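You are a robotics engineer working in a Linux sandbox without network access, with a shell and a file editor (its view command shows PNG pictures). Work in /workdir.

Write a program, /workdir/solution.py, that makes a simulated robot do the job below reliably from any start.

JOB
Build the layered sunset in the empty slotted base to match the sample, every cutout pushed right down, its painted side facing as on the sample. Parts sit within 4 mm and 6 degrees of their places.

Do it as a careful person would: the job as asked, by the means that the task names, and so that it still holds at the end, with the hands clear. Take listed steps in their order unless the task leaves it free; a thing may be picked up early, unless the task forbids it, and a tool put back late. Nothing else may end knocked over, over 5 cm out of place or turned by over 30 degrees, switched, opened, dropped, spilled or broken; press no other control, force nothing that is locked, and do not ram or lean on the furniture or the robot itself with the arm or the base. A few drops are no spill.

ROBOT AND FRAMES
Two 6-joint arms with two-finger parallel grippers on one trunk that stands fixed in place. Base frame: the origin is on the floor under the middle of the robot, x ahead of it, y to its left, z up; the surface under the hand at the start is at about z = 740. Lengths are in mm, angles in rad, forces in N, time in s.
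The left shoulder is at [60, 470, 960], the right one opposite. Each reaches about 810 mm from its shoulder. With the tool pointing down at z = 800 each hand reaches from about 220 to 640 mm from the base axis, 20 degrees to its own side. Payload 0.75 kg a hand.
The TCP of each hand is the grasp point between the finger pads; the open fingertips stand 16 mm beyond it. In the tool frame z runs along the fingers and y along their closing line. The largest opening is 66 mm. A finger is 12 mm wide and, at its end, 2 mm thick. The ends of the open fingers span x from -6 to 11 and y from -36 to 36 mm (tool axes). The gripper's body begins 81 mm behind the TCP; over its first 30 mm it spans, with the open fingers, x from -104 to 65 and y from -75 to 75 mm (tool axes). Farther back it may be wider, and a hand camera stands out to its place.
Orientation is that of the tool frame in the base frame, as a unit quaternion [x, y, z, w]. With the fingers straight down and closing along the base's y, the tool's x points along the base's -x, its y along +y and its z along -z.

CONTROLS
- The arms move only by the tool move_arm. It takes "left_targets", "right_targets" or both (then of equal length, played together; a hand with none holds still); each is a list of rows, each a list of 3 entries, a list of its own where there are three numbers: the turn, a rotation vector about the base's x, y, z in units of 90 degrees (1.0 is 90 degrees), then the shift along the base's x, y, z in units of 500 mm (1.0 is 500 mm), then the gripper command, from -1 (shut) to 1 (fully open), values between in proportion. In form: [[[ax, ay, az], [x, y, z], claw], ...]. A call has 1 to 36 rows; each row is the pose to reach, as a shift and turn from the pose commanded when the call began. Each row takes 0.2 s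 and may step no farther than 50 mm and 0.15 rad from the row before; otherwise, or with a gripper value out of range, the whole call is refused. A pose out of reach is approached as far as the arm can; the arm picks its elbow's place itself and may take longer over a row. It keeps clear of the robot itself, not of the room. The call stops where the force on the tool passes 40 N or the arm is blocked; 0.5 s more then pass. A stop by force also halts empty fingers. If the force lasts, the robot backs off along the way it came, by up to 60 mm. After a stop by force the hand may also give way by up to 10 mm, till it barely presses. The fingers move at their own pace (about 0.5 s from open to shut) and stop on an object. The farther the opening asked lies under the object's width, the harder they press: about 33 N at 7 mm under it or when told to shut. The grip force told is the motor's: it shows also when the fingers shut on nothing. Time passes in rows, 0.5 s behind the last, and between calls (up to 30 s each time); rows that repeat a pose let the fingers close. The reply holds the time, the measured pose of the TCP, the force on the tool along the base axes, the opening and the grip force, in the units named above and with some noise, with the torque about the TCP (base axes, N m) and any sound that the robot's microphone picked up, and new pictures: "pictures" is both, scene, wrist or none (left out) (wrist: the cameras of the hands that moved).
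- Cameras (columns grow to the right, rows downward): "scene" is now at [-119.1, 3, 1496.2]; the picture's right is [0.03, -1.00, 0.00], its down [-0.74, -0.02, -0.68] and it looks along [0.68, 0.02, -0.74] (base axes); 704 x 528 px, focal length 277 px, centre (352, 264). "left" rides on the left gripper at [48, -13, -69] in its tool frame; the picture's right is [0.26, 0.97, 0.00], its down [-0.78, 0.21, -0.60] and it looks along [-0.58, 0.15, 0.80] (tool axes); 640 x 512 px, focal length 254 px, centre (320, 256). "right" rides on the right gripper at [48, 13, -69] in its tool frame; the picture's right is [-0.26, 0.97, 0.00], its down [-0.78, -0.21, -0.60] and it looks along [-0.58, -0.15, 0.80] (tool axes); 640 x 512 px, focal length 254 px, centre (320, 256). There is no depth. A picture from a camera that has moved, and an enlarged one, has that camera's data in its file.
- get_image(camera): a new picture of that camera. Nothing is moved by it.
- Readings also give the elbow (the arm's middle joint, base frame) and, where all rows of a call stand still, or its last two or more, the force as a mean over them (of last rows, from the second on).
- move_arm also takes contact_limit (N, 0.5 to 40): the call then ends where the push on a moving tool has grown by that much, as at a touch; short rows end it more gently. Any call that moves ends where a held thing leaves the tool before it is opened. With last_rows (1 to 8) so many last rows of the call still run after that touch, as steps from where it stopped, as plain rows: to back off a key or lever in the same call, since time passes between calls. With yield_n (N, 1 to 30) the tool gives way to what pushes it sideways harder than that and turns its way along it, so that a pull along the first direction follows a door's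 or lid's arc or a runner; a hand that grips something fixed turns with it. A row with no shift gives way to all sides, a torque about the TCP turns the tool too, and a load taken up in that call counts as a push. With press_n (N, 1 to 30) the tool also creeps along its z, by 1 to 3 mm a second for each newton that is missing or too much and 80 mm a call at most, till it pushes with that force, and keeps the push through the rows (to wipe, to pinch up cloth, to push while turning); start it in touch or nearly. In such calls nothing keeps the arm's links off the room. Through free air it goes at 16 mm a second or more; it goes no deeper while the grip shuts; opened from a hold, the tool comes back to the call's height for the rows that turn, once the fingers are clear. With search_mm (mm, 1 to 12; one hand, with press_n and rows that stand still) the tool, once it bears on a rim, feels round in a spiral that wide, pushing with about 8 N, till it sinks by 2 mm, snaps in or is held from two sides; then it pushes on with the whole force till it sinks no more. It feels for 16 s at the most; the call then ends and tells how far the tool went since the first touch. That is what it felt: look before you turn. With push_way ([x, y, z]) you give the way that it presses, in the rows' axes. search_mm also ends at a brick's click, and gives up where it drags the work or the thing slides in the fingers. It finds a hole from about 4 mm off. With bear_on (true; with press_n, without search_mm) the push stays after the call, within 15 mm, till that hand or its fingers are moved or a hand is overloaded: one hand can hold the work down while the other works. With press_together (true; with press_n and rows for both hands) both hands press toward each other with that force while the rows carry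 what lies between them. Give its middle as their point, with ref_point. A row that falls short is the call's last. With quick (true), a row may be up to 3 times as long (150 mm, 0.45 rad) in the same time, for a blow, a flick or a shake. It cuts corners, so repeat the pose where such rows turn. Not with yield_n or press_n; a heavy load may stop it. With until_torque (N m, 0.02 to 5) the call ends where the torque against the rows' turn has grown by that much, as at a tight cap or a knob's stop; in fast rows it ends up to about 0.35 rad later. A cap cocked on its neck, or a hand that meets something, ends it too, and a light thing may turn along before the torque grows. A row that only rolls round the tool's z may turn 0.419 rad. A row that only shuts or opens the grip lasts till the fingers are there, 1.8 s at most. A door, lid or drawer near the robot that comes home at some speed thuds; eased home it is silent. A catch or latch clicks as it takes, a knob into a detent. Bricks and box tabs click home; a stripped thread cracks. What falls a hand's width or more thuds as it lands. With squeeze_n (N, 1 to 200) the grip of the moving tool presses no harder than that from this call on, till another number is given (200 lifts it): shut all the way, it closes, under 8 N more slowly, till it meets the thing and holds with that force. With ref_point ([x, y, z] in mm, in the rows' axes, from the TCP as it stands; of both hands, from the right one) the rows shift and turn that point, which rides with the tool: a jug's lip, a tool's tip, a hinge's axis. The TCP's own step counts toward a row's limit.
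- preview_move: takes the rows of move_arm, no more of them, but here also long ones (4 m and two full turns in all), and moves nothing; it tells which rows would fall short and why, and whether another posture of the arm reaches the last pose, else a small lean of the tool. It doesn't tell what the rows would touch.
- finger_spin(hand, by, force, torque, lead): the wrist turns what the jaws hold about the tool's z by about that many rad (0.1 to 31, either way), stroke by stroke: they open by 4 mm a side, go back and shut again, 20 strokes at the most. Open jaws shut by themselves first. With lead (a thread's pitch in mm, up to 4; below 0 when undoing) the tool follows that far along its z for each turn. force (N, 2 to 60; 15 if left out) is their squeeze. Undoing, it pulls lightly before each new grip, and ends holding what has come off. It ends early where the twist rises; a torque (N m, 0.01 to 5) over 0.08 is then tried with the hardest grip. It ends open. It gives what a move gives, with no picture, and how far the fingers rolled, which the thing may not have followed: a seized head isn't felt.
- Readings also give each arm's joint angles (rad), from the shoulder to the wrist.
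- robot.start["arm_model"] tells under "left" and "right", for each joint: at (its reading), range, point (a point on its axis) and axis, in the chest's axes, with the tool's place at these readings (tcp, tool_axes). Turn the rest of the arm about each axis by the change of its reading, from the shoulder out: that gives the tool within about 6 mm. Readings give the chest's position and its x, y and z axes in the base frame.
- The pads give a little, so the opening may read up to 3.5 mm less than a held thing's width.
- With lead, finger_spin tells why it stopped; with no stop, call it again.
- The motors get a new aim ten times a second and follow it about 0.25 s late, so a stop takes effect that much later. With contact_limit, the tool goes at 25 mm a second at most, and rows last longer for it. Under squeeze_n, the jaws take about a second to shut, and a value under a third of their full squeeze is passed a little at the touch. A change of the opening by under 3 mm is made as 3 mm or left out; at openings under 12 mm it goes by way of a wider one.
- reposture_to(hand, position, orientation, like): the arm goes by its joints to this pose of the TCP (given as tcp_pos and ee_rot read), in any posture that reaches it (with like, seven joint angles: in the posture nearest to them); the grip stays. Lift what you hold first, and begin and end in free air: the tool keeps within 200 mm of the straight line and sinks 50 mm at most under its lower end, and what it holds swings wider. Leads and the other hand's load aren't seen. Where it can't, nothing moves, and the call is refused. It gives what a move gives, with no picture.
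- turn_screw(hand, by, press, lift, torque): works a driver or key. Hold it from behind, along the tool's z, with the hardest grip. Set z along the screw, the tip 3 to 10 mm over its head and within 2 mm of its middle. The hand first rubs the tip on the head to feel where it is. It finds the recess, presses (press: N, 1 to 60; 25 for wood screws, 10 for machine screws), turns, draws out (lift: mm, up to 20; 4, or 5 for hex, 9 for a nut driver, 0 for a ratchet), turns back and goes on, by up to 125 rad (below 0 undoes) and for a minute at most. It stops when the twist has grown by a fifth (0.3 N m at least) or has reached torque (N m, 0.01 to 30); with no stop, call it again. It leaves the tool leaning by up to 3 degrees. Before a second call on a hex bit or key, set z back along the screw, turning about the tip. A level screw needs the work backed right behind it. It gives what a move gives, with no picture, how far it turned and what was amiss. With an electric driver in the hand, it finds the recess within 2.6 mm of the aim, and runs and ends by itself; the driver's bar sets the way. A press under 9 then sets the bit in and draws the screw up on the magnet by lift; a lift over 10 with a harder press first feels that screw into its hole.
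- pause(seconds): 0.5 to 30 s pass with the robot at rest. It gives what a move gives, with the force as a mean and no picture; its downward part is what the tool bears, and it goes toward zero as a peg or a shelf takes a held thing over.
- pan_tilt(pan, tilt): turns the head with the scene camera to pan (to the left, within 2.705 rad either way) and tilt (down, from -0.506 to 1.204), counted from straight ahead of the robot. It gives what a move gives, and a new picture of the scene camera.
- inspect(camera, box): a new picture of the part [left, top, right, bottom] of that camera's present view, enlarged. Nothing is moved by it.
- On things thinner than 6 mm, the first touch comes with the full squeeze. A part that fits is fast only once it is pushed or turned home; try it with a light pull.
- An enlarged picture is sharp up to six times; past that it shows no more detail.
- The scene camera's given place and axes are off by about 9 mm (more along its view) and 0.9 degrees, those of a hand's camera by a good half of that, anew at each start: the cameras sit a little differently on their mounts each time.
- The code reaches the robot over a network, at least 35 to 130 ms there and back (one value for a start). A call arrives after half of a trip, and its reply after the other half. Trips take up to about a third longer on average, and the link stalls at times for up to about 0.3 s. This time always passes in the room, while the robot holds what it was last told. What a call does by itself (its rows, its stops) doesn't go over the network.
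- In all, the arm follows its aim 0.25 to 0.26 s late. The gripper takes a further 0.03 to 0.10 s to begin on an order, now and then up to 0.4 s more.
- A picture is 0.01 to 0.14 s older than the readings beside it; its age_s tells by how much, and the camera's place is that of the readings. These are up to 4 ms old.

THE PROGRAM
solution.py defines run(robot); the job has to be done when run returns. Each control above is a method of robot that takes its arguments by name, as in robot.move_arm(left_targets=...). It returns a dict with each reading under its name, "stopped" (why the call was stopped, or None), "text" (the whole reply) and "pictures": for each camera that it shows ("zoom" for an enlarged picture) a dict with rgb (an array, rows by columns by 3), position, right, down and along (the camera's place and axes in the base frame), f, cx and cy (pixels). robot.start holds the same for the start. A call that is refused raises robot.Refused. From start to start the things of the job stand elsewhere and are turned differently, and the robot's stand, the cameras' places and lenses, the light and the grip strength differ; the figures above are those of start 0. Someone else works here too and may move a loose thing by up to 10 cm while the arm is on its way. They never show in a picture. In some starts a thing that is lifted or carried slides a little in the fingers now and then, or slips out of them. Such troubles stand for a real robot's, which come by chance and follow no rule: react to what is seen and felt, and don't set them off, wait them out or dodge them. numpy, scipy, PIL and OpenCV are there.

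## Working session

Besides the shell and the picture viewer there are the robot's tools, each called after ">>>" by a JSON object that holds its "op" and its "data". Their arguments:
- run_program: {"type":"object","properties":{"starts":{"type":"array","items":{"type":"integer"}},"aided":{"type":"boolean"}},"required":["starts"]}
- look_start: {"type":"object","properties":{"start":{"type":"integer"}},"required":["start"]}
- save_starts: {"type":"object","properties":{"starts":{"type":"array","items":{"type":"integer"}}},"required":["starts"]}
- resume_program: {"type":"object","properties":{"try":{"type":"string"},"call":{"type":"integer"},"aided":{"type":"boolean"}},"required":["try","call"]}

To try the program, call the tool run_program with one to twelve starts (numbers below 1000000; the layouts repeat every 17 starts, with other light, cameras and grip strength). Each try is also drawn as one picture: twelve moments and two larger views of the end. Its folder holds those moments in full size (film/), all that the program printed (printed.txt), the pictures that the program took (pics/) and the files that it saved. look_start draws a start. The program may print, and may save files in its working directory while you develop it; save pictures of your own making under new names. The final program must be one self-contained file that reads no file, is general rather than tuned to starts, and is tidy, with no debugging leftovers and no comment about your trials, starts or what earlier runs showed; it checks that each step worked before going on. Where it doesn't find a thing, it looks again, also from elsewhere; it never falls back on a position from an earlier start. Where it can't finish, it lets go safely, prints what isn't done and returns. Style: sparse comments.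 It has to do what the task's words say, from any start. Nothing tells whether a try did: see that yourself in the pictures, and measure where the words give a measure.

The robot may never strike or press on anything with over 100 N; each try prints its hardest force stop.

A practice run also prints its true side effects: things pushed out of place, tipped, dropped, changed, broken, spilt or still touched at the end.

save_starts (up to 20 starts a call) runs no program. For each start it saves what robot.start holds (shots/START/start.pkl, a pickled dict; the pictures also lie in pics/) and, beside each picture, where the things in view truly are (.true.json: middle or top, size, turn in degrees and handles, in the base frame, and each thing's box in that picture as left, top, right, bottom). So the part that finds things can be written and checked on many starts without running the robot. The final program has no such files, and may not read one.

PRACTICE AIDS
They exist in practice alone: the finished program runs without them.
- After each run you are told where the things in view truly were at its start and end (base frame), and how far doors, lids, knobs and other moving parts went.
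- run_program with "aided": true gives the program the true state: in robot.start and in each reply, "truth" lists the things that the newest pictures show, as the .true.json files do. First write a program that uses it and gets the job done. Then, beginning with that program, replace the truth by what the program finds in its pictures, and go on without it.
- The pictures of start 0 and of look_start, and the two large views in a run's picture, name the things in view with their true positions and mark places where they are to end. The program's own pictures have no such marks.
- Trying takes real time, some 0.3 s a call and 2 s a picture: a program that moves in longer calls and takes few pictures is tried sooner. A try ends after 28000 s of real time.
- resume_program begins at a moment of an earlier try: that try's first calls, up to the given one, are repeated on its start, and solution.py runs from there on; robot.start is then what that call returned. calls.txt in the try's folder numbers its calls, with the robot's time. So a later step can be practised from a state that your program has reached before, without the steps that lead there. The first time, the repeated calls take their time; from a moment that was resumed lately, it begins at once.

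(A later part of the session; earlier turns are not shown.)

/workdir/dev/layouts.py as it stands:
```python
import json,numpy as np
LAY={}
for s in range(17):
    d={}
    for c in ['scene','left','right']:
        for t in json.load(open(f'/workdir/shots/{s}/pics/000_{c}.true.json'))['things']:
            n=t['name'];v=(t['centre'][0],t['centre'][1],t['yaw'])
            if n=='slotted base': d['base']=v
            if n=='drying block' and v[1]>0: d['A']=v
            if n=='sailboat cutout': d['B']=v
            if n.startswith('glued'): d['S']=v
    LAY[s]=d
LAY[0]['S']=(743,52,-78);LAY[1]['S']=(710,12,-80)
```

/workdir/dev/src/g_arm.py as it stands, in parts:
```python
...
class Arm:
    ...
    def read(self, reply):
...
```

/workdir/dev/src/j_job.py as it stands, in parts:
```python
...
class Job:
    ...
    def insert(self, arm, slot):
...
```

```bash
cd /workdir/dev; cat src/i_plan.py src/j_job.py; cat dbg.py lib.py
```

```text
# ---------------------------------------------------------------- choosing grasps and ways

OPEN = 17.0  # the opening with which the fingers come and go
HIGH = 930.0  # above everything that stands in a block
FARTHEST = 598.0
HOPELESS = 50.0
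LIFTS = np.array([shift(0, 0, z) for z in (0, 12, 24, 38)])


def strain(stretch):
    return np.where(stretch < FARTHEST, ((stretch - 490).clip(0) / 50) ** 2, HOPELESS)


def crowding(room):
    return np.where(room > 2.5, (9 / room.clip(1)) ** 2, HOPELESS)


def toward(arm, point, tilt, roll=0.0):
    """A tip pose at the point, with the hand and its camera leaning to the arm's shoulder."""
    x, y = point[:2] - arm.root[:2, 3]
    return flat((*point[:2], np.arctan2(y, x)), point[2]) @ about(1, np.pi - tilt) @ about(2, roll)


class Grasps:
    """The ways in which one arm can take a piece to a slot. holds are tip poses on the piece."""

    def __init__(self, arm, piece, slot, plan):
        self.arm, self.piece, self.slot, self.plan = arm, piece, slot, plan
        self.skin = np.r_[arm.body, finger_skin(OPEN)]
        options = list(itertools.product(piece.shape.grips, (0, np.pi), range(3, 40, 7), (0, -5, 5)))
        holds = np.array([shift(x, 0, z) @ about(0, lean * DEG) @ about(2, flip) @ about(1, np.pi - tilt * DEG)
                          for (x, z), flip, tilt, lean in options])
        costs = np.array([(x / 60) ** 2 + (tilt / 28) ** 2 + 3 * (lean != 0) for (x, z), _, tilt, lean in options])
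        costs += strain(arm.stretch(piece.pose() @ LIFTS[-1] @ holds))
        costs += HOPELESS * (clearance(arm.body, holds, [(piece.shape, SAME)])[0] < 5)
        good = (costs < HOPELESS) & in_range(arm.joints(piece.pose() @ holds))
        self.holds, self.costs = holds[good], costs[good]
        self.at_block = self.crowd(piece.pose(), self.holds, plan.fixed + moved(plan.base.pose(), plan.base.model()))
        in_base = [(s.shape, s.at) for s in plan.slots] + plan.base.model()[1:]
        rooms = np.min([clearance(self.skin, slot.at @ T @ self.holds, in_base) for T in LIFTS], 0)
        rooms[plan.slots.index(slot)] = np.inf
        self.at_base = np.r_[crowding(rooms[:len(plan.slots)]), [crowding(rooms[len(plan.slots):].min(0, initial=25))]]

    def crowd(self, at, holds, fixed):
        """What each waiting piece costs each hold by being near, and in a last row what the fixed items cost."""
        waiting = self.plan.waiting
        q = self.arm.joints((at @ LIFTS[:, None] @ holds).reshape(-1, 4, 4))
        rooms = self.arm.room(q, self.skin, [(p.shape, p.pose()) for p in waiting] + fixed)
        rooms = rooms.reshape(len(rooms), len(LIFTS), len(holds)).min(1)
        rooms[waiting.index(self.piece)] = np.inf
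        return crowding(np.r_[rooms[:len(waiting)], [rooms[len(waiting):].min(0)]])

    def reach(self, base):
        wrists = place(self.slot.at @ LIFTS[-1] @ self.holds, [(0, 0, -HAND - TIP[2, 3])])[:, 0]
        return self.costs + strain(norm(place(base, wrists) - self.arm.root[:3, 3]))

    def least_crowding(self):
        """The crowding that no order of the work avoids."""
        pairs = [np.minimum(self.at_block[k], self.at_base[j]) for k, p in enumerate(self.plan.waiting)
                 for j, s in enumerate(self.plan.slots) if p.kind == s.kind]
        return np.max(pairs + [self.at_block[-1], self.at_base[-1]], 0)

    def weigh(self, base):
        """The likeliest holds, their costs, and the crowding by each waiting piece and each filled slot."""
        costs = self.reach(base)
        order = np.argsort(costs + self.least_crowding())[:14]
        order = order[costs[order] < HOPELESS]
        by_piece = np.maximum(self.at_block[:, order], self.crowd(base @ self.slot.at, self.holds[order], self.plan.fixed))
        return self.holds[order], costs[order], by_piece, self.at_base[:, order]


class Plan:
    """Which arm takes which of the waiting pieces to which of the empty slots, how, and in what order."""

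    def __init__(self, arms, base, slots, waiting, fixed):
        self.base, self.slots, self.waiting, self.fixed = base, slots, waiting, fixed
        self.grasps = [Grasps(arm, p, s, self) for s in slots for p in waiting if p.kind == s.kind for arm in arms]

    def bounds(self, poses):
        """For each pose of the base, about the least that the work can cost."""
        least = np.full((len(self.slots), len(poses)), HOPELESS)
        for g in self.grasps:
            k = self.slots.index(g.slot)
            least[k] = np.minimum(least[k], (g.reach(poses) + g.least_crowding()).min(1, initial=HOPELESS))
        return least.sum(0)

    def steps(self, base):
        """The cheapest order of the work with the base at that pose, as (cost, grasps, hold) for each slot."""
        weighed = [(g, *g.weigh(base)) for g in self.grasps]
        choices = [[k for k, p in enumerate(self.waiting) if p.kind == s.kind] for s in self.slots]
        return min((self.order(weighed, list(pairing)) for pairing in itertools.product(*choices)
                    if len(set(pairing)) == len(pairing)), key=total)

    def order(self, weighed, pairing):
        n = len(pairing)
        states = np.arange(2 ** n)
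        done = states[:, None] >> np.arange(n) & 1
        tables, ways = [[np.full((2 ** n, 1), HOPELESS)] for _ in pairing], [[(None, None)] for _ in pairing]
        for g, holds, costs, by_piece, by_slot in weighed:
            k = self.slots.index(g.slot)
            if g.piece is self.waiting[pairing[k]]:
                crowd = np.where(done[..., None], by_slot[:-1], by_piece[pairing]).max(1)
                tables[k].append(costs + np.maximum(crowd, np.maximum(by_piece[-1], by_slot[-1])))
                ways[k] += [(g, hold) for hold in holds]
        tables = [np.hstack(table) for table in tables]
        early = 0.02 * np.arange(n) * (n - done.sum(1))[:, None] / n
        cost = np.where(done, np.inf, np.array([table.min(1) for table in tables]).T + early)
        after, rest = states[:, None] | 1 << np.arange(n), np.zeros(2 ** n)
        for _ in range(n):
            rest[:-1] = (cost + rest[after]).min(1)[:-1]
        state, steps = 0, []
        for _ in range(n):
            k = (cost[state] + rest[after[state]]).argmin()
            steps.append((tables[k][state].min(), *ways[k][tables[k][state].argmin()]))
            state = after[state, k]
        return steps


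def total(steps):
    return sum(cost for cost, _, _ in steps)


def apart(board, spots, other):
    """How far the board, at each of the spots, is from another stand's board."""
    gaps = []
    yaws = spots[..., 2], other.spot()[2]
    dx, dy = np.moveaxis(spots[..., :2] - other.spot()[:2], -1, 0)
    for angle in (yaws[0], yaws[0] + np.pi / 2, yaws[1], yaws[1] + np.pi / 2):
        gaps.append(abs(dx * np.cos(angle) + dy * np.sin(angle)) - sum(
            b.high[0] * abs(np.cos(angle - yaw)) + b.high[1] * abs(np.sin(angle - yaw))
            for b, yaw in zip((board, other.board), yaws)))
    return np.max(gaps, 0)


def free_spots(stand, spots, others, front):
    """Where the stand is on the table and off the others, or at least no worse off than it is now."""
    def gaps(at):
        near = at[..., 0] - stand.board.high[0] * abs(np.cos(at[..., 2])) - stand.board.high[1] * abs(np.sin(at[..., 2]))
        return np.stack([near - front] + [apart(stand.board, at, other) - 10 for other in others], -1)

    return (gaps(spots) > gaps(stand.spot()).clip(None, 0) - 2).all(-1)


def slide_way(stand, spot, others, front):
    """The corners of a free way from where the stand is to the spot, or None."""
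    here, t = stand.spot(), np.linspace(0, 1, 10)[:, None, None]
    corners = (here + spot) / 2 + grid(span(90, 15), span(90, 15), span(20, 10) * DEG)
    free = free_spots(stand, np.r_[here + (corners - here) * t, corners + (spot - corners) * t], others, front).all(0)
    if free.any():
        return [corners[free][norm((corners[free] - (here + spot) / 2) * [1, 1, 150]).argmin()], spot]


def best_way(plan, others, front):
    """The way to the best spot for the base, and what the work will cost there."""
    base = plan.base
    spots = base.spot() + grid(span(300, 14), span(210, 14), span(30, 10) * DEG)
    spots = spots[free_spots(base, spots, others, front) & (spots[:, 0] < 500)]
    effort = norm((spots - base.spot()) * [0.01, 0.01, 8])
    bounds = plan.bounds(flat(spots, BASE.top)) + effort
    best, least, tried = None, np.inf, 0
    while tried < 5 and bounds.min(initial=np.inf) < least:
        k = bounds.argmin()
        way = slide_way(base, spots[k], others, front)
        bounds[norm((spots - spots[k]) * [1, 1, 150]) < (30 if way else 15)] = np.inf
        if way:
            cost, tried = total(plan.steps(flat(spots[k], BASE.top))) + effort[k], tried + 1
            if cost < least:
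                best, least = way, cost
    return best, least


def exits(arm, T, skin, items):
    """Ways from a tip pose, straight up and then back: (cost, joint angles on the way up, those at the end)."""
    column = np.array([shift(0, 0, z) @ T for z in range(0, 260, 10)])
    q = arm.joints(column)
    room = arm.room(q, skin, items).min(0)
    usable = np.cumprod(in_range(q) & (room >= min(room[0], 4) - 3)) > 0
    usable[0] = True
    lowest = place(T, skin)[:, 2].min()
    top = min(usable.sum() - 1, max(0, int((HIGH - lowest) / 10) + 1))
    inward = (arm.root[:3, 3] - T[:3, 3]) * [1, 1, 0]
    ways = []
    for k in sorted({top, top * 3 // 4, top // 2, top // 4}):
        for up, back in ((0, 0), (25, 35), (60, 70), (110, 130), (0, 70)):
            end = shift(*(inward / norm(inward) * back + UP * up)) @ column[k]
            if back and not in_range(arm.joints(end)):
                continue
            cost = max(0, HIGH - lowest - 10 * k - up) + 0.15 * (up + back) + 0.3 * max(0, arm.stretch(end) - 570)
            ways.append((cost, q[:k + 1], arm.joints(end)))
    return sorted(ways, key=lambda way: way[0])


def route(arm, goal, opening, items):
    """Joint angles up from where the arm is, over to above the goal, and down to it."""
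    skin, known = arm.skin(opening), {}

    def room(a, b):
        key = a.tobytes() + b.tobytes()
        if key not in known:
            known[key] = arm.room(np.r_[[a], arm.sweep(a, b, 14)], skin, items).min()
        return known[key]

    pairs = itertools.product(exits(arm, arm.tip(), skin, items), exits(arm, goal, skin, items))
    best, most = None, 3.0
    for (_, rise, high), (_, fall, above) in sorted(pairs, key=lambda pair: pair[0][0] + pair[1][0])[:150]:
        least = min(room(rise[-1], high), room(fall[-1], above))
        if least > most:
            least = min(least, room(high, above))
        if least > most:
            best, most = (rise, high, above, fall), least
        if most > 16:
            break
    if best is None:
        raise Trouble(f"the {arm.name} arm has no clear way")
    rise, high, above, fall = best
    return ([*rise[1:4], *rise[5::2], rise[-1], *arm.sweep(rise[-1], high, 25), *arm.sweep(high, above, 40)],
            [*arm.sweep(above, fall[-1], 25), *fall[::2][::-1]])
# ---------------------------------------------------------------- the job

GOOD = 0.6  # the share of a model's edges that a true match shows at least


class Job:
    def __init__(self, robot):
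        self.robot, self.belief = robot, Belief()
        self.belief.set("scene", 0, [8, 8, 14, 0.014, 0.014, 0.014])
        self.arms = [Arm(robot, name, self.belief) for name in ("left", "right")]
        self.base = Stand("base", BASE, self.belief)
        self.blocks = [Stand(f"block {k + 1}", board, self.belief) for k, board in enumerate(BLOCKS)]
        self.sample = Stand("sample", PLINTH, self.belief, moved(shift(0, 0, 24), [(BASE, SAME)] + stand(DESIGN)))
        self.stands = [self.base, *self.blocks, self.sample]
        self.pieces = [Piece(kind, block, shift(x, y, 0)) for block, rack in zip(self.blocks, RACKS) for kind, x, y in rack]
        self.slots = [Slot(kind, shift(x, y, 0)) for kind, x, y in DESIGN]
        self.front = 0.0

    def items(self, without=()):
        return [(PLATE, SAME)] + [item for s in self.stands if s not in without for item in s.items(without)]

    def plan(self):
        waiting = [p for p in self.pieces if p.stand in self.blocks]
        slots = [s for s in self.slots if not s.piece]
        return Plan(self.arms, self.base, slots, waiting, self.items([self.base, *waiting]))

    # ---- looking

    def survey(self):
        """Finds every stand with the scene camera."""
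        for arm in self.arms:
            self.park(arm)
        view = View(self.robot.pan_tilt(pan=0, tilt=0.85)["pictures"]["scene"])

        def back():
            return inv(view.camera @ twist(self.belief["scene"]))

        maps = tint_maps(view, back())
        for s in self.stands:
            def where():
                return back() @ s.pose()

            def attempt(spot):
                self.belief.set(s.name, spot, [12, 12, 0.07])
                return self.belief.match(view, where, s.model(), moved(inv(s.pose()), self.items([s]))), spot

            fit, spot = max(map(attempt, likely_places(view, back(), maps, s, 4)), key=lambda a: a[0].score)
            fit, spot = max((fit, spot), attempt(spot + np.pi * UP), key=lambda a: a[0].score)
            self.belief.set(s.name, spot, [12, 12, 0.07])
            self.belief.absorb(where, fit)
        self.front = table_front(view, back(), maps, self.items())

    def sight(self, arm, s, without=()):
        """Corrects what is known by the arm's newest picture of a stand; False if too little of it is in view."""
        def where():
            return inv(arm.camera()) @ s.pose()

        others = self.items([s]) + ([(arm.held.shape, arm.tip() @ arm.held.at)] if arm.held else [])
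        others = moved(inv(s.pose()), others)
        if len(arm.view.edges(s.model(without), where(), others)[0]) < 60:
            return False
        fit = self.belief.match(arm.view, where, s.model(without), others)
        if fit.share < GOOD:
            raise Trouble(f"the {s.name} is not where it was")
        self.belief.absorb(where, fit)
        return True

    def sight_piece(self, arm, piece, T, sigmas):
        """The fit of a piece expected at T in the tip frame, given there as well."""
        prior = arm.fingers @ T
        others = moved(inv(arm.tip() @ T), self.items([piece]))
        moves = np.random.default_rng(0).normal(size=(3000, 6)) * sigmas
        fit = arm.view.search([(piece.shape, SAME)], prior, certainty(*sigmas), moves, others, 2, 2)
        fit.T = inv(arm.fingers) @ fit.T
        return fit

    def sight_held(self, arm):
        """Finds how the held piece lies in the fingers."""
        piece = arm.held
        grip = inv(piece.at)[:3, 3]
        model = [(piece.shape, shift(*-grip))]
        prior = arm.fingers @ piece.at @ shift(*grip)
        sigmas = np.array([1.5, 0.4, 1.5, 0.03, 0.03, 0.015])
        moves = np.random.default_rng(0).normal(size=(2000, 6)) * sigmas
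        others = moved(inv(arm.tip() @ piece.at @ shift(*grip)), self.items())
        fit = arm.view.search(model, prior, certainty(*sigmas), moves, others, 2, 2)
        if fit.share > 0.5:
            piece.at = inv(arm.fingers) @ fit.T @ shift(*-grip)
        return fit

    def calibrate(self, arm):
        """Shows the arm's camera its own fingers, and the stands from a few postures."""
        block = min(self.blocks, key=lambda s: norm(s.pose()[:3, 3] - arm.root[:3, 3]))
        for k, (s, roll) in enumerate(((self.base, 0.7), (self.base, -0.7), (block, -0.7), (block, 0.7))):
            point = np.r_[s.pose()[:2, 3], HIGH + 25]
            inward = (arm.root[:3, 3] - point) * [1, 1, 0]
            for back in range(60, 400, 20):
                goal = toward(arm, point + inward / norm(inward) * back, 0.25, roll)
                if arm.stretch(goal) < 550 and arm.room(arm.joints(goal[None]), arm.skin(66), self.items())[0] > 24:
                    break
            self.travel(arm, goal, look=True)
            if k == 0:
                shots = []
                for opening in (40, OPEN, None):
                    shots.append((View(arm.reply["pictures"][arm.name]), arm.opening))
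                    if opening:
                        arm.stay(opening, look=True, rows=2)
                arm.fingers = locate_fingers(shots, arm.fingers).T
                arm.read(arm.reply)
            self.sight(arm, s)

    # ---- moving

    def travel(self, arm, goal, opening=None, check=None, look=False):
        over, down = route(arm, goal, opening or arm.opening, self.items())
        if check:
            arm.follow(over, opening, look=True)
            self.sight(arm, check)
            over = []
        arm.follow(over + down, opening, look=look)

    def park(self, arm):
        goal = shift(250, 470 * arm.side, 1090) @ about(1, np.pi)
        if norm(arm.tip()[:3, 3] - goal[:3, 3]) > 50:
            self.travel(arm, goal)

    def fetch(self, arm, piece, hold):
        block = piece.stand
        above = shift(0, 0, piece.shape.high[2] - hold[2, 3] + 6)
        for lift in np.linspace(1, 0.3, 6):
            start = shift(0, 0, above[2, 3] * lift)
            if in_range(arm.joints(piece.pose() @ start @ hold)):
                break
        self.travel(arm, piece.pose() @ start @ hold, OPEN, check=block, look=True)
        self.sight(arm, block)
        arm.go(piece.pose() @ hold, 10, look=True)
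        self.sight(arm, block)
        for _ in range(3):
            miss = untwist(inv(piece.pose() @ hold) @ arm.tip())
            if abs(miss[1]) < 1.2 and norm(miss[:3]) < 3:
                break
            arm.go(piece.pose() @ hold, 10)
        arm.stay(0, look=True, rows=3)
        self.sight(arm, block, [piece])
        if not 3 < arm.opening < 8:
            raise Trouble(f"the fingers shut on {arm.opening} mm, not on the {piece.kind}")
        at = inv(arm.tip()) @ piece.pose()
        piece.put(None, at)
        arm.held = piece
        self.sight_held(arm)
        arm.go(shift(0, 0, 22) @ arm.tip(), 4)

    def insert(self, arm, slot):
        piece = arm.held

        def aim(height):
            return self.base.pose() @ slot @ shift(0, 0, height) @ inv(piece.at)

        def look():
            self.sight(arm, self.base)
            self.sight_held(arm)
            return untwist(shift(0, 0, TAB_DEPTH) @ inv(self.base.pose() @ slot) @ arm.tip() @ piece.at @ shift(0, 0, -TAB_DEPTH))

        self.travel(arm, aim(TAB_DEPTH + 18), check=self.base, look=True)
        look()
        for attempt in range(8):
            arm.go(aim(TAB_DEPTH + 4), 5, look=True)
            miss = look()
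            arm.follow(arm.line(aim(TAB_DEPTH - 7), 2.5), look=True, force=np.zeros((99, 3)))
            miss = look()
            if miss[2] < TAB_DEPTH - 3:
                break
        else:
            raise Trouble("no way in")
        path = arm.line(aim(0), 3)
        arm.follow([*path, path[-1], path[-1]], look=True, force=np.outer([0] * len(path) + [3, 6], -UP))
        miss = look()
        arm.follow([arm.q], force=np.zeros((1, 3)))
        arm.stay(OPEN, rows=2)
        arm.held = None
        piece.put(self.base, slot)
        arm.go(shift(0, 0, 25) @ arm.tip(), 8, look=True)
        self.sight(arm, self.base)
        self.sight_piece(arm, piece, inv(arm.tip()) @ piece.pose(), np.array([1, 0.5, 3, 0.03, 0.03, 0.02]))

    def build(self):
        self.survey()
        for arm in self.arms:
            self.calibrate(arm)
            self.park(arm)
        for kind, slot in self.slots:
            options = []
            for arm, piece in itertools.product(self.arms, self.pieces):
                if piece.kind == kind and piece.stand is not self.base:
                    items = self.items([piece])
                    options.append((*Grasps(arm, piece, items).best(self.base.pose() @ slot, items), arm, piece))
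            cost, hold, arm, piece = min(options, key=lambda o: o[0])
            if hold is None:
                print("out of reach:", kind)
                continue
            self.park(self.arms[arm is self.arms[0]])
            self.fetch(arm, piece, hold)
            self.insert(arm, slot)
        for arm in self.arms:
            self.park(arm)


def run(robot):
    try:
        Job(robot).build()
    except Trouble as trouble:
        print("Not done:", trouble)


# ======== DEV HOOKS
import pickle,sys,time
np.set_printoptions(suppress=True,linewidth=200,precision=1)
_L=open('log.txt','w');_N=[0];_T0=time.process_time()
def log(*a): print(*a,file=_L,flush=True)
def u6(T):
    v=untwist(T);v[3:]/=DEG;return v
def _ov(v,model,T,others=(),img=None,col=(0,255,0)):
    im=cv2.resize(v.rgb,None,fx=1,fy=1) if img is None else img
    P,n,d=v.edges(model,T,others,4)
    if len(P)==0: return im
    uv=v.pixel(place(T,P));off,found,st=v.find_edges(uv,n,d,1.5)
    for (a,b),ok in zip(uv,found&(abs(off)<.8)): cv2.circle(im,(int(a+.5),int(b+.5)),0,col if ok else (255,0,255),-1)
    return im
_search=View.search;_last=[None]
def search(v,model,prior,info,moves,others=(),*a):
    f=_search(v,model,prior,info,moves,others,*a);_last[0]=(f,u6(inv(prior)@f.T),len(moves))
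    if v.f!=277 and len(v.rgb)!=528:
        if not hasattr(v,'im'): v.im=v.rgb.copy();v.n=_N[0]
        _ov(v,model,f.T,others,v.im,(0,255,0) if len(model)>1 or isinstance(model[0][0],Board) else (0,255,255));cv2.imwrite('o%03d.jpg'%v.n,v.im[:,:,::-1].clip(0,255).astype(np.uint8),[1,95])
    return f
View.search=search
def _wrap(cls,name,after=None,before=None):
    f=getattr(cls,name)
    def g(*a,**k):
        if before: before(*a,**k)
        r=None
        try:
            r=f(*a,**k);return r
        finally:
            if after: after(r,*a,**k)
    setattr(cls,name,g)
def _fit():
    if _last[0] is None: return 'none'
    f,d,n=_last[0];_last[0]=None;return '%.2f n%d %s'%(f.share,f.count,d)
_wrap(Job,'sight',lambda r,j,arm,s,*a:log('   #%d sight'%_N[0],s.name,_fit()))
def _held(r,j,arm):
    p=arm.held;s=''
    if getattr(j,'_slot',None) is not None: s=u6(shift(0,0,14)@inv(j.base.pose()@j._slot)@arm.tip()@p.at@shift(0,0,-14))
    log('   #%d held'%_N[0],_fit(),'TAB',s,'w',arm.opening,'F',arm.reply[arm.name+'_force'])
_wrap(Job,'sight_held',_held)
_wrap(Job,'sight_piece',lambda r,j,arm,p,*a:log('   #%d piece'%_N[0],p.kind,_fit()))
def _fetch(j,arm,p,hold):
    j._slot=None;log('FETCH',p.kind,arm.name,'hold',hold[:3,3],'z',hold[:3,2].round(2).tolist(),'D %.0f'%arm.stretch(p.pose()@hold),'cpu %.0f'%(time.process_time()-_T0))
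_wrap(Job,'fetch',before=_fetch)
def _ins(j,arm,slot):
    j._slot=slot;log(' INSERT D %.0f'%arm.stretch(j.base.pose()@slot@inv(arm.held.at)))
_wrap(Job,'insert',before=_ins)
_wrap(Job,'survey',lambda r,j:log('SURVEY',[(s.name,j.belief[s.name]/[1,1,DEG]) for s in j.stands if s.found()],j.front))
_D=[]
def _fol(r,arm,path,*a,**k):
    _D.append((arm.name,np.array(path),joints_for(inv(arm.root)@arm.command),arm.q,arm.lean.copy(),k.get('force') is not None,arm.held and arm.held.kind));pickle.dump(_D,open('moves.pkl','wb'))
    log('  #%d %s n%d miss'%(_N[0],arm.name[0],len(path)),(arm.tip()[:3,3]-arm.tip(np.array(path[-1]))[:3,3]),((arm.q-path[-1])*1e3).round().astype(int),arm.lean.astype(int),arm.reply['stopped'] or '')
_wrap(Arm,'follow',_fol)
_lf=locate_fingers
def locate_fingers(shots,nom):
    f=_lf(shots,nom);log('FINGERS %.2f'%f.share,u6(inv(nom)@f.T));return f
class _Robot:
    def __init__(s,r): s._r=r;s.start=r.start;s.Refused=r.Refused
    def __getattr__(s,n):
        def g(**k):
            _N[0]+=1;o=getattr(s._r,n)(**k)
            if 'microphone' in o['text'] or 'sound' in o['text'].lower(): log('   SOUND',[l for l in o['text'].split('\n') if 'sound' in l.lower() or 'microphone' in l])
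            return o
        return g
_run=run
def run(robot):
    _run(_Robot(robot));print('calls',_N[0],'cpu %.0f'%(time.process_time()-_T0))
import glob,json,pickle,sys,time,os
for f in sorted(glob.glob('/workdir/dev/src/*.py')): exec(compile(open(f).read(),f,'exec'))
np.set_printoptions(suppress=True,linewidth=200,precision=2)
def load(f):
    j=json.load(open(f.replace('.png','.json')));j['rgb']=cv2.imread(f)[:,:,::-1].copy();return j
def save(name,rgb): cv2.imwrite('/workdir/pics/'+name,np.ascontiguousarray(np.clip(rgb,0,255).astype(np.uint8)[:,:,::-1]))
def overlay(v,model,T,others=(),k=1,img=None,col=(0,255,0)):
    im=cv2.resize(v.rgb,None,fx=k,fy=k,interpolation=cv2.INTER_CUBIC) if img is None else img
    P,n,d=v.edges(model,T,others,4)
    if len(P)==0: return im
    uv=v.pixel(place(T,P));off,found,st=v.find_edges(uv,n,d,1.5)
    for (a,b),ok in zip(uv,found&(abs(off)<.8)):
        cv2.circle(im,(int((a+.5)*k),int((b+.5)*k)),0 if k<2 else 1,col if ok else (255,0,255),-1)
    return im
def tile(ims,cols):
    H=max(i.shape[0] for i in ims);W=max(i.shape[1] for i in ims)
    ims=[np.pad(i,((0,H-i.shape[0]),(0,W-i.shape[1]),(0,0))) for i in ims]
    while len(ims)%cols: ims.append(ims[0]*0)
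    return np.vstack([np.hstack(ims[i:i+cols]) for i in range(0,len(ims),cols)])
def u6(T):
    v=untwist(T);v[3:]/=DEG;return v
from layouts import LAY
LAY[10]['S']=(740,36,-77);LAY[2]['S']=(740,110,-85);LAY[5]['S']=(792,68,-99);LAY[6]['S']=(852,206,-92);LAY[9]['S']=(713,-26,-95);LAY[14]['S']=(814,20,-75);LAY[16]['S']=(700,-44,-73)
class FakeRobot:
    def __init__(s,k): s.start=pickle.load(open(f'/workdir/shots/{k}/start.pkl','rb'))
def fake(k):
    j=Job(FakeRobot(k))
    for st,n in zip(j.stands,('base','A','B','S')): j.belief.set(st.name,np.array(LAY[k][n])*[1,1,DEG],[1,1,.01])
    j.front=280 if k==6 else 260 if k==14 else 216
    return j
```

```bash
cd /workdir; cat dev/layouts.py; python3 - <<'E'
import sys; sys.path.insert(0,'dev')
import os; os.chdir('dev')
exec(open('lib.py').read())
for k in range(17): print(k, LAY[k])
E
cat dev/x1.py dev/m25.py; ls runs; cat runs/016_start4/log.txt | head -150
```

```text
import json,numpy as np
LAY={}
for s in range(17):
    d={}
    for c in ['scene','left','right']:
        for t in json.load(open(f'/workdir/shots/{s}/pics/000_{c}.true.json'))['things']:
            n=t['name'];v=(t['centre'][0],t['centre'][1],t['yaw'])
            if n=='slotted base': d['base']=v
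            if n=='drying block' and v[1]>0: d['A']=v
            if n=='sailboat cutout': d['B']=v
            if n.startswith('glued'): d['S']=v
    LAY[s]=d
LAY[0]['S']=(743,52,-78);LAY[1]['S']=(710,12,-80)
0 {'base': (442.0, -63.0, -15.0), 'B': (495.0, -348.0, -87.0), 'A': (429.0, 281.0, -96.0), 'S': (743, 52, -78)}
1 {'base': (420.0, 88.0, -95.0), 'B': (473.0, -227.0, -108.0), 'A': (465.0, 401.0, -94.0), 'S': (710, 12, -80)}
2 {'base': (476.0, 75.0, -32.0), 'B': (535.0, -290.0, -75.0), 'A': (456.0, 393.0, -114.0), 'S': (740, 110, -85)}
3 {'base': (376.0, -63.0, -167.0), 'B': (401.0, -332.0, -94.0), 'A': (381.0, 217.0, -113.0), 'S': (706.0, -57.0, -84.0)}
4 {'base': (336.0, 46.0, -179.0), 'B': (369.0, -227.0, -73.0), 'A': (427.0, 290.0, -107.0), 'S': (639.0, -31.0, -92.0)}
5 {'base': (516.0, 55.0, -174.0), 'B': (391.0, -286.0, -56.0), 'A': (438.0, 351.0, -108.0), 'S': (792, 68, -99)}
6 {'base': (455.0, 82.0, -5.0), 'B': (404.0, -188.0, -94.0), 'A': (532.0, 325.0, -95.0), 'S': (852, 206, -92)}
7 {'base': (398.0, 38.0, -126.0), 'B': (350.0, -283.0, -64.0), 'A': (327.0, 394.0, -78.0), 'S': (687.0, 39.0, -83.0)}
8 {'base': (529.0, -12.0, 92.0), 'B': (414.0, -353.0, -73.0), 'A': (506.0, 299.0, -87.0), 'S': (713.0, 64.0, -92.0)}
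9 {'base': (448.0, -5.0, 36.0), 'B': (404.0, -301.0, -74.0), 'A': (311.0, 315.0, -97.0), 'S': (713, -26, -95)}
10 {'base': (427.0, -1.0, -37.0), 'B': (385.0, -328.0, -110.0), 'A': (286.0, 325.0, -95.0), 'S': (740, 36, -77)}
11 {'base': (369.0, 66.0, 90.0), 'B': (485.0, -230.0, -109.0), 'A': (366.0, 411.0, -84.0), 'S': (593.0, 166.0, -70.0)}
12 {'base': (345.0, 44.0, -170.0), 'B': (424.0, -283.0, -106.0), 'A': (310.0, 332.0, -73.0), 'S': (631.0, 139.0, -102.0)}
13 {'base': (430.0, 125.0, 176.0), 'B': (393.0, -128.0, -66.0), 'A': (391.0, 423.0, -64.0), 'S': (736.0, 80.0, -81.0)}
14 {'base': (497.0, 16.0, 175.0), 'B': (616.0, -327.0, -94.0), 'A': (423.0, 309.0, -94.0), 'S': (814, 20, -75)}
15 {'base': (442.0, 127.0, -57.0), 'B': (292.0, -220.0, -80.0), 'A': (431.0, 447.0, -92.0), 'S': (699.0, 54.0, -84.0)}
16 {'base': (352.0, -26.0, -154.0), 'B': (333.0, -327.0, -66.0), 'A': (405.0, 293.0, -90.0), 'S': (700, -44, -73)}
def run(robot):
    import pickle
    j=Job(robot);a=j.arms[0];j.park(j.arms[1]);out=[]
    G=toward(a,np.array([380,80,860.]),.25,.4)
    a.go(G,30);a.go(G);q0=a.joints(G)
    def raw(qs,tag):
        a.send(a.root@frames(np.array(qs))[-1],False)
        out.append((tag,qs[-1],a.q,np.array(a.reply['left_joint angles'])[[0,1,3,4,5,6]]*[-1,1,1,-1,1,-1],a.reply['left_force']))
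    for i in range(8): raw([q0-.03]*2+[q0]*2,'same')
    for i in range(8): raw([q0-.03]*2+list(np.linspace(q0-.03,q0,8))+[q0],'slow')
    for i in range(3): raw([q0],'rest')
    for i in range(1,25): raw([q0+i*.001],'up')
    for i in range(1,41): raw([q0+.024-i*.001],'down')
    for k in range(6):
        raw([q0-.03]*2+[q0]*2,'same')
        for i in range(1,7): raw([q0+np.eye(6)[k]*i*.004],'j%d'%k)
    pickle.dump((q0,out),open('x.pkl','wb'))
from lib import *
for k in map(int,sys.argv[1:]):
    j=fake(k);t=time.time();P=j.plan();t1=time.time()-t
    c0=total(P.steps(j.base.pose()));t2=time.time()-t
    way,c=best_way(P,j.stands[1:],max(190,j.front-25));t3=time.time()-t
    R=P.steps(flat(way[-1],BASE.top));f=lambda s:(s/[1,1,DEG]).round().astype(int).tolist()
    print(k,f(j.base.spot()),'%.0f'%c0,'->',f(way[1]),f(way[0]-(way[1]+j.base.spot())/2),'%.0f'%c,' '.join('%s%s%.0f'%(g.piece.kind[:3],g.arm.name[0].upper(),c) if g else '??' for c,g,h in R),'| %.1f %.1f %.1f'%(t1,t2,t3),flush=True)
002_start1
003_start3
004_start0
004_start1
004_start10
004_start11
004_start2
004_start3
004_start4
004_start5
004_start6
004_start7
004_start8
004_start9
005_start1000
005_start12
005_start13
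005_start14
005_start15
005_start16
005_start17
005_start18
005_start34
005_start54321
006_start1
007_start1
007_start35
008_start1
009_start1
010_start10
011_start10
012_start14
012_start6
013_start14
014_start16
014_start7
015_start4
016_start4
017_start4
  #1 l n10 miss [-1.5 -1.4  4.8] [  2 -10 -10  -8   8   6] [ 1 -1  1  0  1  1] 
  #2 r n15 miss [-2.1  0.3  8.7] [-21  -5 -26  21  26 -18] [-1 -1  1  0  1 -1] 
SURVEY [('base', array([ 338.8,   50.3, -178.4])), ('block 1', array([ 426.6,  295.8, -107. ])), ('block 2', array([ 373.6, -222.6,  -72.4])), ('sample', array([643.4, -23.5, -91.9]))] 224
  #4 l n18 miss [ -2.5   6.1 -13.3] [  9  11  26 -14  -7  16] [-1  1 -1  1 -1  1] 
FINGERS 0.67 [ 0.4  1.1 -2.9 -0.3  0.1  0.1]
   #6 sight base 0.91 n355 [13.5  6.5 -0.4  2.1 -3.6  4. ]
  #7 l n17 miss [ 2.3 -1.4  0.8] [ 6  3 -5 -8 -5  7] [ 1 -1 -1 -1 -1 -1] 
   #7 sight base 0.86 n259 [ 1.9  1.9  1.   0.5 -0.4 -0.1]
  #8 l n10 miss [ 1.1 -0.6  3.4] [-1 -4 -6  2  3  6] [ 1 -1  1 -1 -1  1] 
   #8 sight block 1 0.91 n678 [ 1.7  1.5  0.6 -0.  -0.2  0.1]
  #9 l n16 miss [-3.8  3.4 -5.8] [ 7  9  6 -5 14  6] [-1  1  1  1  1  1] 
   #9 sight block 1 0.90 n711 [ 0.2 -0.3  0.1  0.1 -0.1 -0. ]
  #10 l n14 miss [ 1.2 -0.9  1.9] [ -3  -8  -1  -2 -10 -12] [ 1 -1 -1 -1  1 -1] 
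  #11 r n17 miss [ -1.4  -5.2 -18.5] [  2  15  32 -11 -15   6] [ 1  1 -1 -1 -1  1] 
FINGERS 0.55 [-8.5 -7.  -0.8 -0.3  0.1  0.2]
   #13 sight base 1.00 n344 [10.5 -0.7  4.3 -1.1 -0.6  0.6]
  #14 r n16 miss [ 1.2 -1.8 -0.8] [-5  1  0  3  5 -6] [ 1 -1  1  1 -1 -1] 
   #14 sight base 0.99 n389 [-2.1  1.4 -0.  -0.5  0.4 -0. ]
  #15 r n11 miss [2.9 0.7 4.1] [ -4  -1 -12   1   6 -11] [-1 -1  1 -1 -1 -1] 
   #15 sight block 2 0.93 n627 [ 0.1 -1.3  0.7  0.1 -0.1 -0.1]
  #16 r n16 miss [0.6 2.2 0.9] [-2  1 -3 12 -4  0] [-1 -1  1  1 -1  1] 
   #16 sight block 2 0.95 n648 [-0.4  0.3  0.6 -0.1 -0.  -0. ]
  #17 r n11 miss [-2.4 -0.7 -1.5] [ 0 -2  7 -4  5 -3] [-1 -1 -1 -1  1 -1] 
FETCH wave right hold [-17.   0.   8.] z [-0.41, 0.0, -0.91] D 322 cpu 8
  #18 r n18 miss [ 0.9 -2.4 -2.2] [-3  0  5 -8 -6  3] [ 1  1  1  1 -1 -1] 
   #18 sight block 2 0.89 n550 [ 0.3  0.2 -0.4  0.2  0.1 -0. ]
  #19 r n9 miss [0.3 1.3 0.5] [ 3  0 -3  0  1 -1] [ 1  1  1  1 -1 -1] 
   #19 sight block 2 0.81 n486 [-0.3 -0.5 -0.2  0.1  0.1  0.1]
  #20 r n3 miss [ 0.7 -2.4 -0.9] [ -5   2  -1 -10   1   3] [-1  1  1  1 -1 -1] 
   #20 sight block 2 0.83 n469 [ 0.2 -0.2 -0.4  0.2  0.1  0. ]
   #21 sight block 2 0.73 n292 [-0.   0.1  0.3 -0.1  0.1  0. ]
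   #21 held 0.96 n110 [ 0.5  0.   0.6  0.5 -0.5 -0.3] TAB  w 5.1 F [1.0, 0.7, 5.0]
  #22 r n6 miss [ 0.1  0.1 -0.8] [  5   3  -6 -18   2  30] [-1 -1 -1 -1  1  1] 
 INSERT D 588
  #24 r n36 miss [-4.2  0.6 -2.2] [  1   6  -8  20   9 -27] [ 1  1 -1 -1  1  1] 
   #24 sight base 1.00 n200 [ 0.6 -0.2 -0.2 -0.  -0.2 -0. ]
  #25 r n13 miss [1.2 1.1 1. ] [ 0 -3  4 -5 -8  4] [-1  1  1 -1 -1  1] 
   #25 sight base 1.00 n250 [ 0.   0.1  0.1 -0.1 -0.   0.1]
   #25 held 0.86 n144 [ 0.8 -0.3  0.8  0.2 -0.3 -0.5] TAB [-0.6 -1.7 33.5 -0.   0.3 -0.5] w 5.1 F [0.1, 1.8, 1.6]
  #26 r n4 miss [-0.6 -0.1 -1.3] [ 2  3  0 -4  0  4] [-1  1  1 -1 -1  1] 
   #26 sight base 1.00 n292 [ 0.1 -0.2  0.1  0.1  0.  -0. ]
   #26 held 0.88 n147 [-0.  -0.1  0.1  0.   0.1  0.1] TAB [ 0.3  0.2 16.7  0.1  0.3  0. ] w 5.1 F [0.1, 2.5, 1.3]
  #27 r n4 miss [-1.3 -0.   0.7] [ 2  1 -5  2  8  2] [-1  1 -1  1 -1  1] 
   #27 sight base 0.99 n279 [-0.  -0.  -0.1 -0.   0.   0. ]
   #27 held 0.95 n143 [-0.  -0.1  0.1 -0.4 -0.  -0. ] TAB [ 1.4 -0.3  8.  -0.3 -0.2 -0.2] w 5.1 F [-2.2, -7.9, 1.6]
  #28 r n5 miss [-1.   0.8  1.5] [  1   3 -12   4  10   5] [-1  1 -1 -1 -1  1] 
   #28 sight base 0.99 n266 [ 0.1  0.1  0.1  0.  -0.  -0.1]
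   #28 held 0.96 n139 [ 0.1  0.   0.3  0.9 -0.2  0.3] TAB [ 1.1 -0.7  1.8  0.7 -0.3 -0.2] w 5.1 F [-2.1, -8.3, 8.7]
  #29 r n1 miss [ 0.  -0.1  0. ] [ 0  4 -9  1  8  0] [-1  1 -1 -1 -1  1] 
  #31 r n4 miss [ 0.5 -2.1 -6.6] [-1 14 -6 -2  5  7] [-1 -1 -1  1  1 -1] 
   #31 sight base 0.79 n415 [-0.2  0.2  0.1  0.1 -0.1  0. ]
   #31 piece wave 0.91 n134 [ 1.  -0.3  1.8  1.1 -1.1 -0.4]
  #33 r n32 miss [-1.4  1.3  2.3] [  1 -14   1   5  -3  -2] [-1 -1  1  1  1 -1] 
FETCH hill left hold [ 0.  0. 24.] z [-0.05, 0.0, -1.0] D 350 cpu 11
  #34 l n16 miss [2.7 0.2 0.6] [-2  4 -6  9 -2 -3] [-1  1 -1  1 -1 -1] 
   #34 sight block 1 0.91 n593 [ 0.6  0.5 -0.1 -0.2 -0.2  0.1]
  #35 l n8 miss [-1.9  1.5 -1.2] [ 2  1  4  1  2 -1] [ 1  1  1  1 -1 -1] 
   #35 sight block 1 0.93 n488 [ 0.9  0.3 -0.1  0.1 -0.  -0. ]
  #36 l n3 miss [-0.   1.2 -0.4] [ 1 -1  4  5 -6 -5] [-1  1  1  1 -1 -1] 
   #36 sight block 1 0.93 n468 [ 0.1  0.3  0.1 -0.   0.  -0. ]
   #37 sight block 1 0.84 n287 [-0.1  0.  -0.1  0.1  0.1  0.1]
   #37 held 0.97 n106 [-0.1 -0.   1.3  0.9 -0.6  0. ] TAB  w 4.8 F [1.3, 0.1, 4.9]
  #38 l n6 miss [-2.4 -0.5 -0.4] [-3 -1  4 -2  3 -2] [-1 -1 -1 -1  1  1] 
 INSERT D 517
  #39 l n23 miss [-1.9 -1.3 -1.3] [-3  4 -3 -3  5  1] [-1  1 -1  1  1  1] 
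   #39 sight base 0.95 n168 [-0.1 -0.2 -0.5 -0.   0.   0. ]
  #40 l n9 miss [2.7 1.  0.1] [ 5  1 -2  0 -2  4] [ 1  1  1  1 -1 -1] 
   #40 sight base 0.94 n320 [-0.2 -0.2  0.3  0.1 -0.2 -0.1]
   #40 held 0.88 n133 [-0.1 -0.2 -0.5 -0.5  0.1  0.1] TAB [-2.5 -1.  31.9 -0.4  0.4  0.4] w 4.8 F [-1.0, -0.3, 2.4]
  #41 l n3 miss [-0.9 -0.5 -0.4] [ 0 -1  4 -5 -4  6] [ 1  1  1 -1 -1  1] 
   #41 sight base 0.93 n305 [ 0.1  0.  -0.3  0.  -0.  -0. ]
   #41 held 0.93 n138 [-0.1 -0.1  0.5 -0.2  0.1  0.2] TAB [ 0.8  0.4 18.4  0.  -0.1 -0. ] w 4.8 F [0.2, 1.1, 0.7]
  #42 l n5 miss [ 0.  -0.5  1. ] [ 0  1 -5 -1  6  1] [ 1  1  1  1 -1  1] 
   #42 sight base 0.92 n312 [-0.   0.   0.4 -0.  -0.  -0. ]
   #42 held 0.98 n143 [ 0.  -0.  -0.1 -0.  -0.1  0.1] TAB [ 0.2  0.4  7.6 -0.1 -0.2  0. ] w 4.8 F [-0.4, 0.0, 1.0]
  #43 l n5 miss [0.2 0.1 1.3] [ 0 -3  2  2  0 -5] [ 1  1  1  1 -1 -1] 
   #43 sight base 0.91 n312 [ 0.  -0.2 -0.1 -0.  -0.  -0. ]
   #43 held 0.94 n137 [ 0.   0.   0.1 -0.1 -0.2 -0.2] TAB [-0.1 -0.   1.4 -0.1 -0.1  0. ] w 4.8 F [-0.6, -1.0, 11.7]
  #44 l n1 miss [ 0.3  0.  -0.1] [-1  0  0  3 -1 -2] [ 1  1  1  1 -1 -1] 
  #46 l n4 miss [-0.1  1.5 -4.5] [ 1 11 -4  3  4 -2] [ 1 -1 -1 -1  1  1] 
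   #46 sight base 0.91 n458 [-0.1  0.1 -0.   0.1  0.   0. ]
   #46 piece hill 0.94 n120 [ 0.1  0.1  2.2 -0.2 -0.2  0. ]
FETCH short pine left hold [ 0.  0. 32.] z [-0.05, 0.0, -1.0] D 383 cpu 15
  #47 l n21 miss [ 1.  -1.1  2.7] [-2 -3 -6  2  2 -4] [ 1 -1  1 -1 -1 -1] 
   #47 sight block 1 0.90 n580 [-0.8  0.2 -0.   0.1  0.2  0. ]
  #48 l n8 miss [-0.7  3.1 -1.4] [  4  -4  13   3 -11  -1] [ 1  1  1  1 -1 -1] 
   #48 sight block 1 0.72 n442 [-0.   0.1  0.1  0.  -0.  -0.1]
  #49 l n3 miss [ 0.5 -0.3 -1.1] [ 0  3 -1  1 -3 -2] [-1  1  1  1 -1 -1] 
   #49 sight block 1 0.77 n486 [ 0.4 -0.4 -0.  -0.1 -0.1  0.2]
   #50 sight block 1 0.76 n375 [-0.1 -0.2  0.3  0.  -0.   0. ]
   #50 held 0.64 n48 [ 0.  -0.3  0.6 -0.2  0.5 -0.2] TAB  w 5.1 F [-0.5, 3.1, 0.9]
  #51 l n6 miss [-0.3 -0.7  1.5] [-3 -2 -3  2  6 -8] [-1 -1 -1 -1  1  1] 
 INSERT D 484
  #52 l n22 miss [-1.5 -1.4 -0.6] [-1  5 -6 -7  6  6] [-1  1 -1 -1  1  1] 
   #52 sight base 0.84 n293 [ 0.3 -0.3 -0.2 -0.1 -0.   0. ]
  #53 l n9 miss [0.6 0.4 1.5] [ 2 -4  2 -3 -1  7] [ 1  1  1  1 -1 -1] 
   #53 sight base 0.80 n346 [-0.   0.1 -0.1  0.1  0.   0. ]
   #53 held 0.62 n57 [0.1 0.  0.1 0.5 0.1 0. ] TAB [-0.4  0.1 34.1  0.6  0.1 -0.1] w 5.1 F [0.3, -0.8, 1.7]
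  #54 l n4 miss [-0.1  1.2 -1.4] [ 1  1  4  2 -2 -6] [-1  1  1  1 -1 -1] 
   #54 sight base 0.78 n338 [ 0.1 -0.   0.   0.  -0.  -0.1]
   #54 held 0.59 n51 [-0.  -0.1 -0.  -0.5 -0.2 -0. ] TAB [ 0.3 -1.8 16.5 -0.6 -0.2  0.4] w 5.1 F [-1.9, 1.8, 0.8]
  #55 l n4 miss [-0.2 -1.6  1.3] [-2  2 -8 -1  8  6] [-1  1  1 -1 -1  1] 
   #55 sight base 0.76 n324 [-0.1  0.2 -0.   0.   0.  -0. ]
   #55 held 0.73 n61 [ 0.2 -0.   0.3 -1.3 -0.4  0.1] TAB [ 0.8  0.3  8.6 -1.3 -0.5 -0.3] w 5.1 F [0.7, 0.2, 1.2]
  #56 l n5 miss [ 0.1 -0.4  1.2] [-1 -2 -2  2  2  2] [ 1  1  1 -1 -1  1] 
   #56 sight base 0.79 n333 [-0.3 -0.1 -0.1  0.  -0.  -0. ]
   #56 held 0.79 n64 [-0.   0.   0.1  0.1  0.1 -0.1] TAB [-0.   0.6  1.4  0.1  0.2 -0.4] w 5.1 F [0.5, -2.1, 14.4]
  #57 l n1 miss [-0.4  0.3  0. ] [-1 -2  3  2 -2 -3] [ 1  1  1 -1 -1  1] 
  #59 l n4 miss [-0.8  0.5 -2.1] [ 0  6 -2 -3  4  0] [ 1 -1 -1 -1  1  1] 
   #59 sight base 0.72 n401 [ 0.2  0.   0.2 -0.  -0.1 -0. ]
   #59 piece short pine 0.72 n71 [ 0.2  0.2  0.4 -0.3 -0.1 -0.1]
  #60 l n22 miss [-0.5  0.4  1.6] [-3 -9  1  5 -4 -5] [ 1 -1  1 -1  1  1] 
FETCH mountain right hold [30.  0. 34.] z [-0.29, 0.0, -0.96] D 427 cpu 19
  #61 r n18 miss [-2.9 -3.1 -4.8] [-6  1 16  4 -2 -4] [ 1  1 -1  1 -1 -1] 
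   #61 sight block 2 0.88 n492 [ 0.4 -0.5 -0.2  0.  -0.  -0.1]
  #62 r n7 miss [2.5 1.7 0.6] [ 1  3 -7  1 -3 -5] [ 1  1  1  1 -1 -1] 
   #62 sight block 2 0.92 n561 [ 0.2 -0.2  0.2 -0.  -0.1 -0.1]
  #63 r n5 miss [-1.4  0.5 -1.4] [ 2  2  2  3 -1 -8] [ 1  1  1  1 -1 -1] 
   #63 sight block 2 0.90 n566 [-0.2 -0.2  0.   0.1  0.1 -0.1]
   #64 sight block 2 0.77 n350 [ 0.1 -0.  -0.1  0.   0.  -0. ]
   #64 held 0.93 n123 [ 0.5 -0.2  0.2  1.3 -0.2 -1. ] TAB  w 4.8 F [0.0, 0.5, 1.4]
  #65 r n6 miss [-1.   0.5 -1.4] [ 3  6 -6 -6  9  7] [ 1 -1 -1 -1  1  1] 
 INSERT D 543
  #66 r n35 miss [-0.8  1.5  1. ] [  1   7 -16   3   8  -3] [ 1  1 -1 -1  1  1] 
   #66 sight base 0.89 n282 [-0.3 -1.6 -0.1 -0.1 -0.  -0.1]
  #67 r n9 miss [0.4 1.5 2.6] [ 1 -4  0 -3 -4  7] [ 1  1  1 -1 -1  1] 
   #67 sight base 0.92 n487 [ 0.4  0.5  0.2  0.  -0.1 -0. ]
   #67 held 0.81 n149 [ 0.9 -0.4  0.7 -0.8 -0.2 -0. ] TAB [ 0.3 -3.1 35.2 -1.2  0.2 -0.2] w 4.8 F [-0.5, 0.9, 1.9]
  #68 r n4 miss [-0.5  0.3  0.4] [ 1 -2  2  1 -2  1] [ 1  1  1 -1 -1  1] 
   #68 sight base 0.91 n489 [ 0.  -0.1  0.2 -0.  -0.  -0. ]
   #68 held 0.79 n144 [ 0.1 -0.3  0.3 -0.1  0.2  0.2] TAB [ 0.5 -0.8 18.5 -0.2  0.2  0.2] w 4.8 F [0.4, 1.3, 0.9]
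  #69 r n5 miss [-0.7  0.9  6.8] [  4 -12   1  -5   6  -5] [-1  1  1 -1 -1  1] 
   #69 sight base 0.90 n489 [-0.1 -0.2 -0.2 -0.1 -0.   0. ]
   #69 held 0.81 n148 [-0.  -0.1  0.1  0.3  0.4  0.1] TAB [ 0.2 -0.9 14.5  0.2  0.8  0.6] w 4.8 F [-3.0, -4.8, 9.7]
  #70 r n1 miss [ 0.3 -1.5 -1.8] [-1  5 -3  1  7  5] [-1 -1 -1  1  1 -1] 
   #70 sight base 0.91 n507 [ 0.   0.3  0.1 -0.  -0.  -0. ]
   #70 held 0.80 n148 [-0.1 -0.   0.1 -0.3  0.3  0.2] TAB [-0.4  1.3 16.2  0.1  0.1 -0.3] w 4.8 F [-0.9, -0.1, -3.1]
  #71 r n4 miss [1.5 1.9 8.1] [  0 -12  -3  -3   3  -1] [-1  1  1  1 -1 -1] 
   #71 sight base 0.90 n487 [ 0.  -0.2 -0.  -0.  -0.   0. ]
   #71 held 0.81 n148 [ 0.  -0.   0.2  1.1 -0.2 -0. ] TAB [-1.7 -1.3 15.5  0.5  0.2  0. ] w 4.8 F [-0.1, 0.3, 10.2]
  #72 r n1 miss [ 0.9 -0.5 -2.6] [ 0  5  0 -7 -2 -1] [-1 -1  1  1 -1 -1] 
   #72 sight base 0.89 n497 [ 0.1  0.3 -0.  -0.  -0.  -0. ]
   #72 held 0.84 n153 [ 0.  -0.1 -0.  -0.8 -0.1 -0.1] TAB [-1.  -0.2 15.5 -0.5  0.1  0.2] w 4.8 F [3.2, 8.6, -2.6]
  #73 r n4 miss [1.3 1.2 8.3] [ -1 -18   6  -1  -4  -2] [ 1  1 -1 -1 -1  1] 
   #73 sight base 0.90 n488 [-0.2 -0.3 -0.  -0.  -0.  -0. ]
   #73 held 0.84 n152 [ 0.  -0.   0.2  0.4 -0.   0.2] TAB [-1.4 -1.4 15.6 -0.3  0.3  0.3] w 4.8 F [-2.1, -6.6, 6.6]
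  #74 r n1 miss [-0.7 -0.5 -1.5] [ 0  1  3  3 -2  0] [ 1 -1 -1  1  1  1] 
   #74 sight base 0.92 n494 [-0.1  0.1  0.4  0.   0.  -0. ]
   #74 held 0.86 n159 [-0.  -0.1 -0.  -0.6  0.1  0. ] TAB [ 0.9 -0.1 16.  -0.6 -0.1 -0. ] w 4.8 F [-0.4, -0.3, -3.1]
  #75 r n4 miss [-0.4  0.8  7.4] [  2 -16   6  -2   1   1] [ 1  1 -1 -1  1  1] 
```

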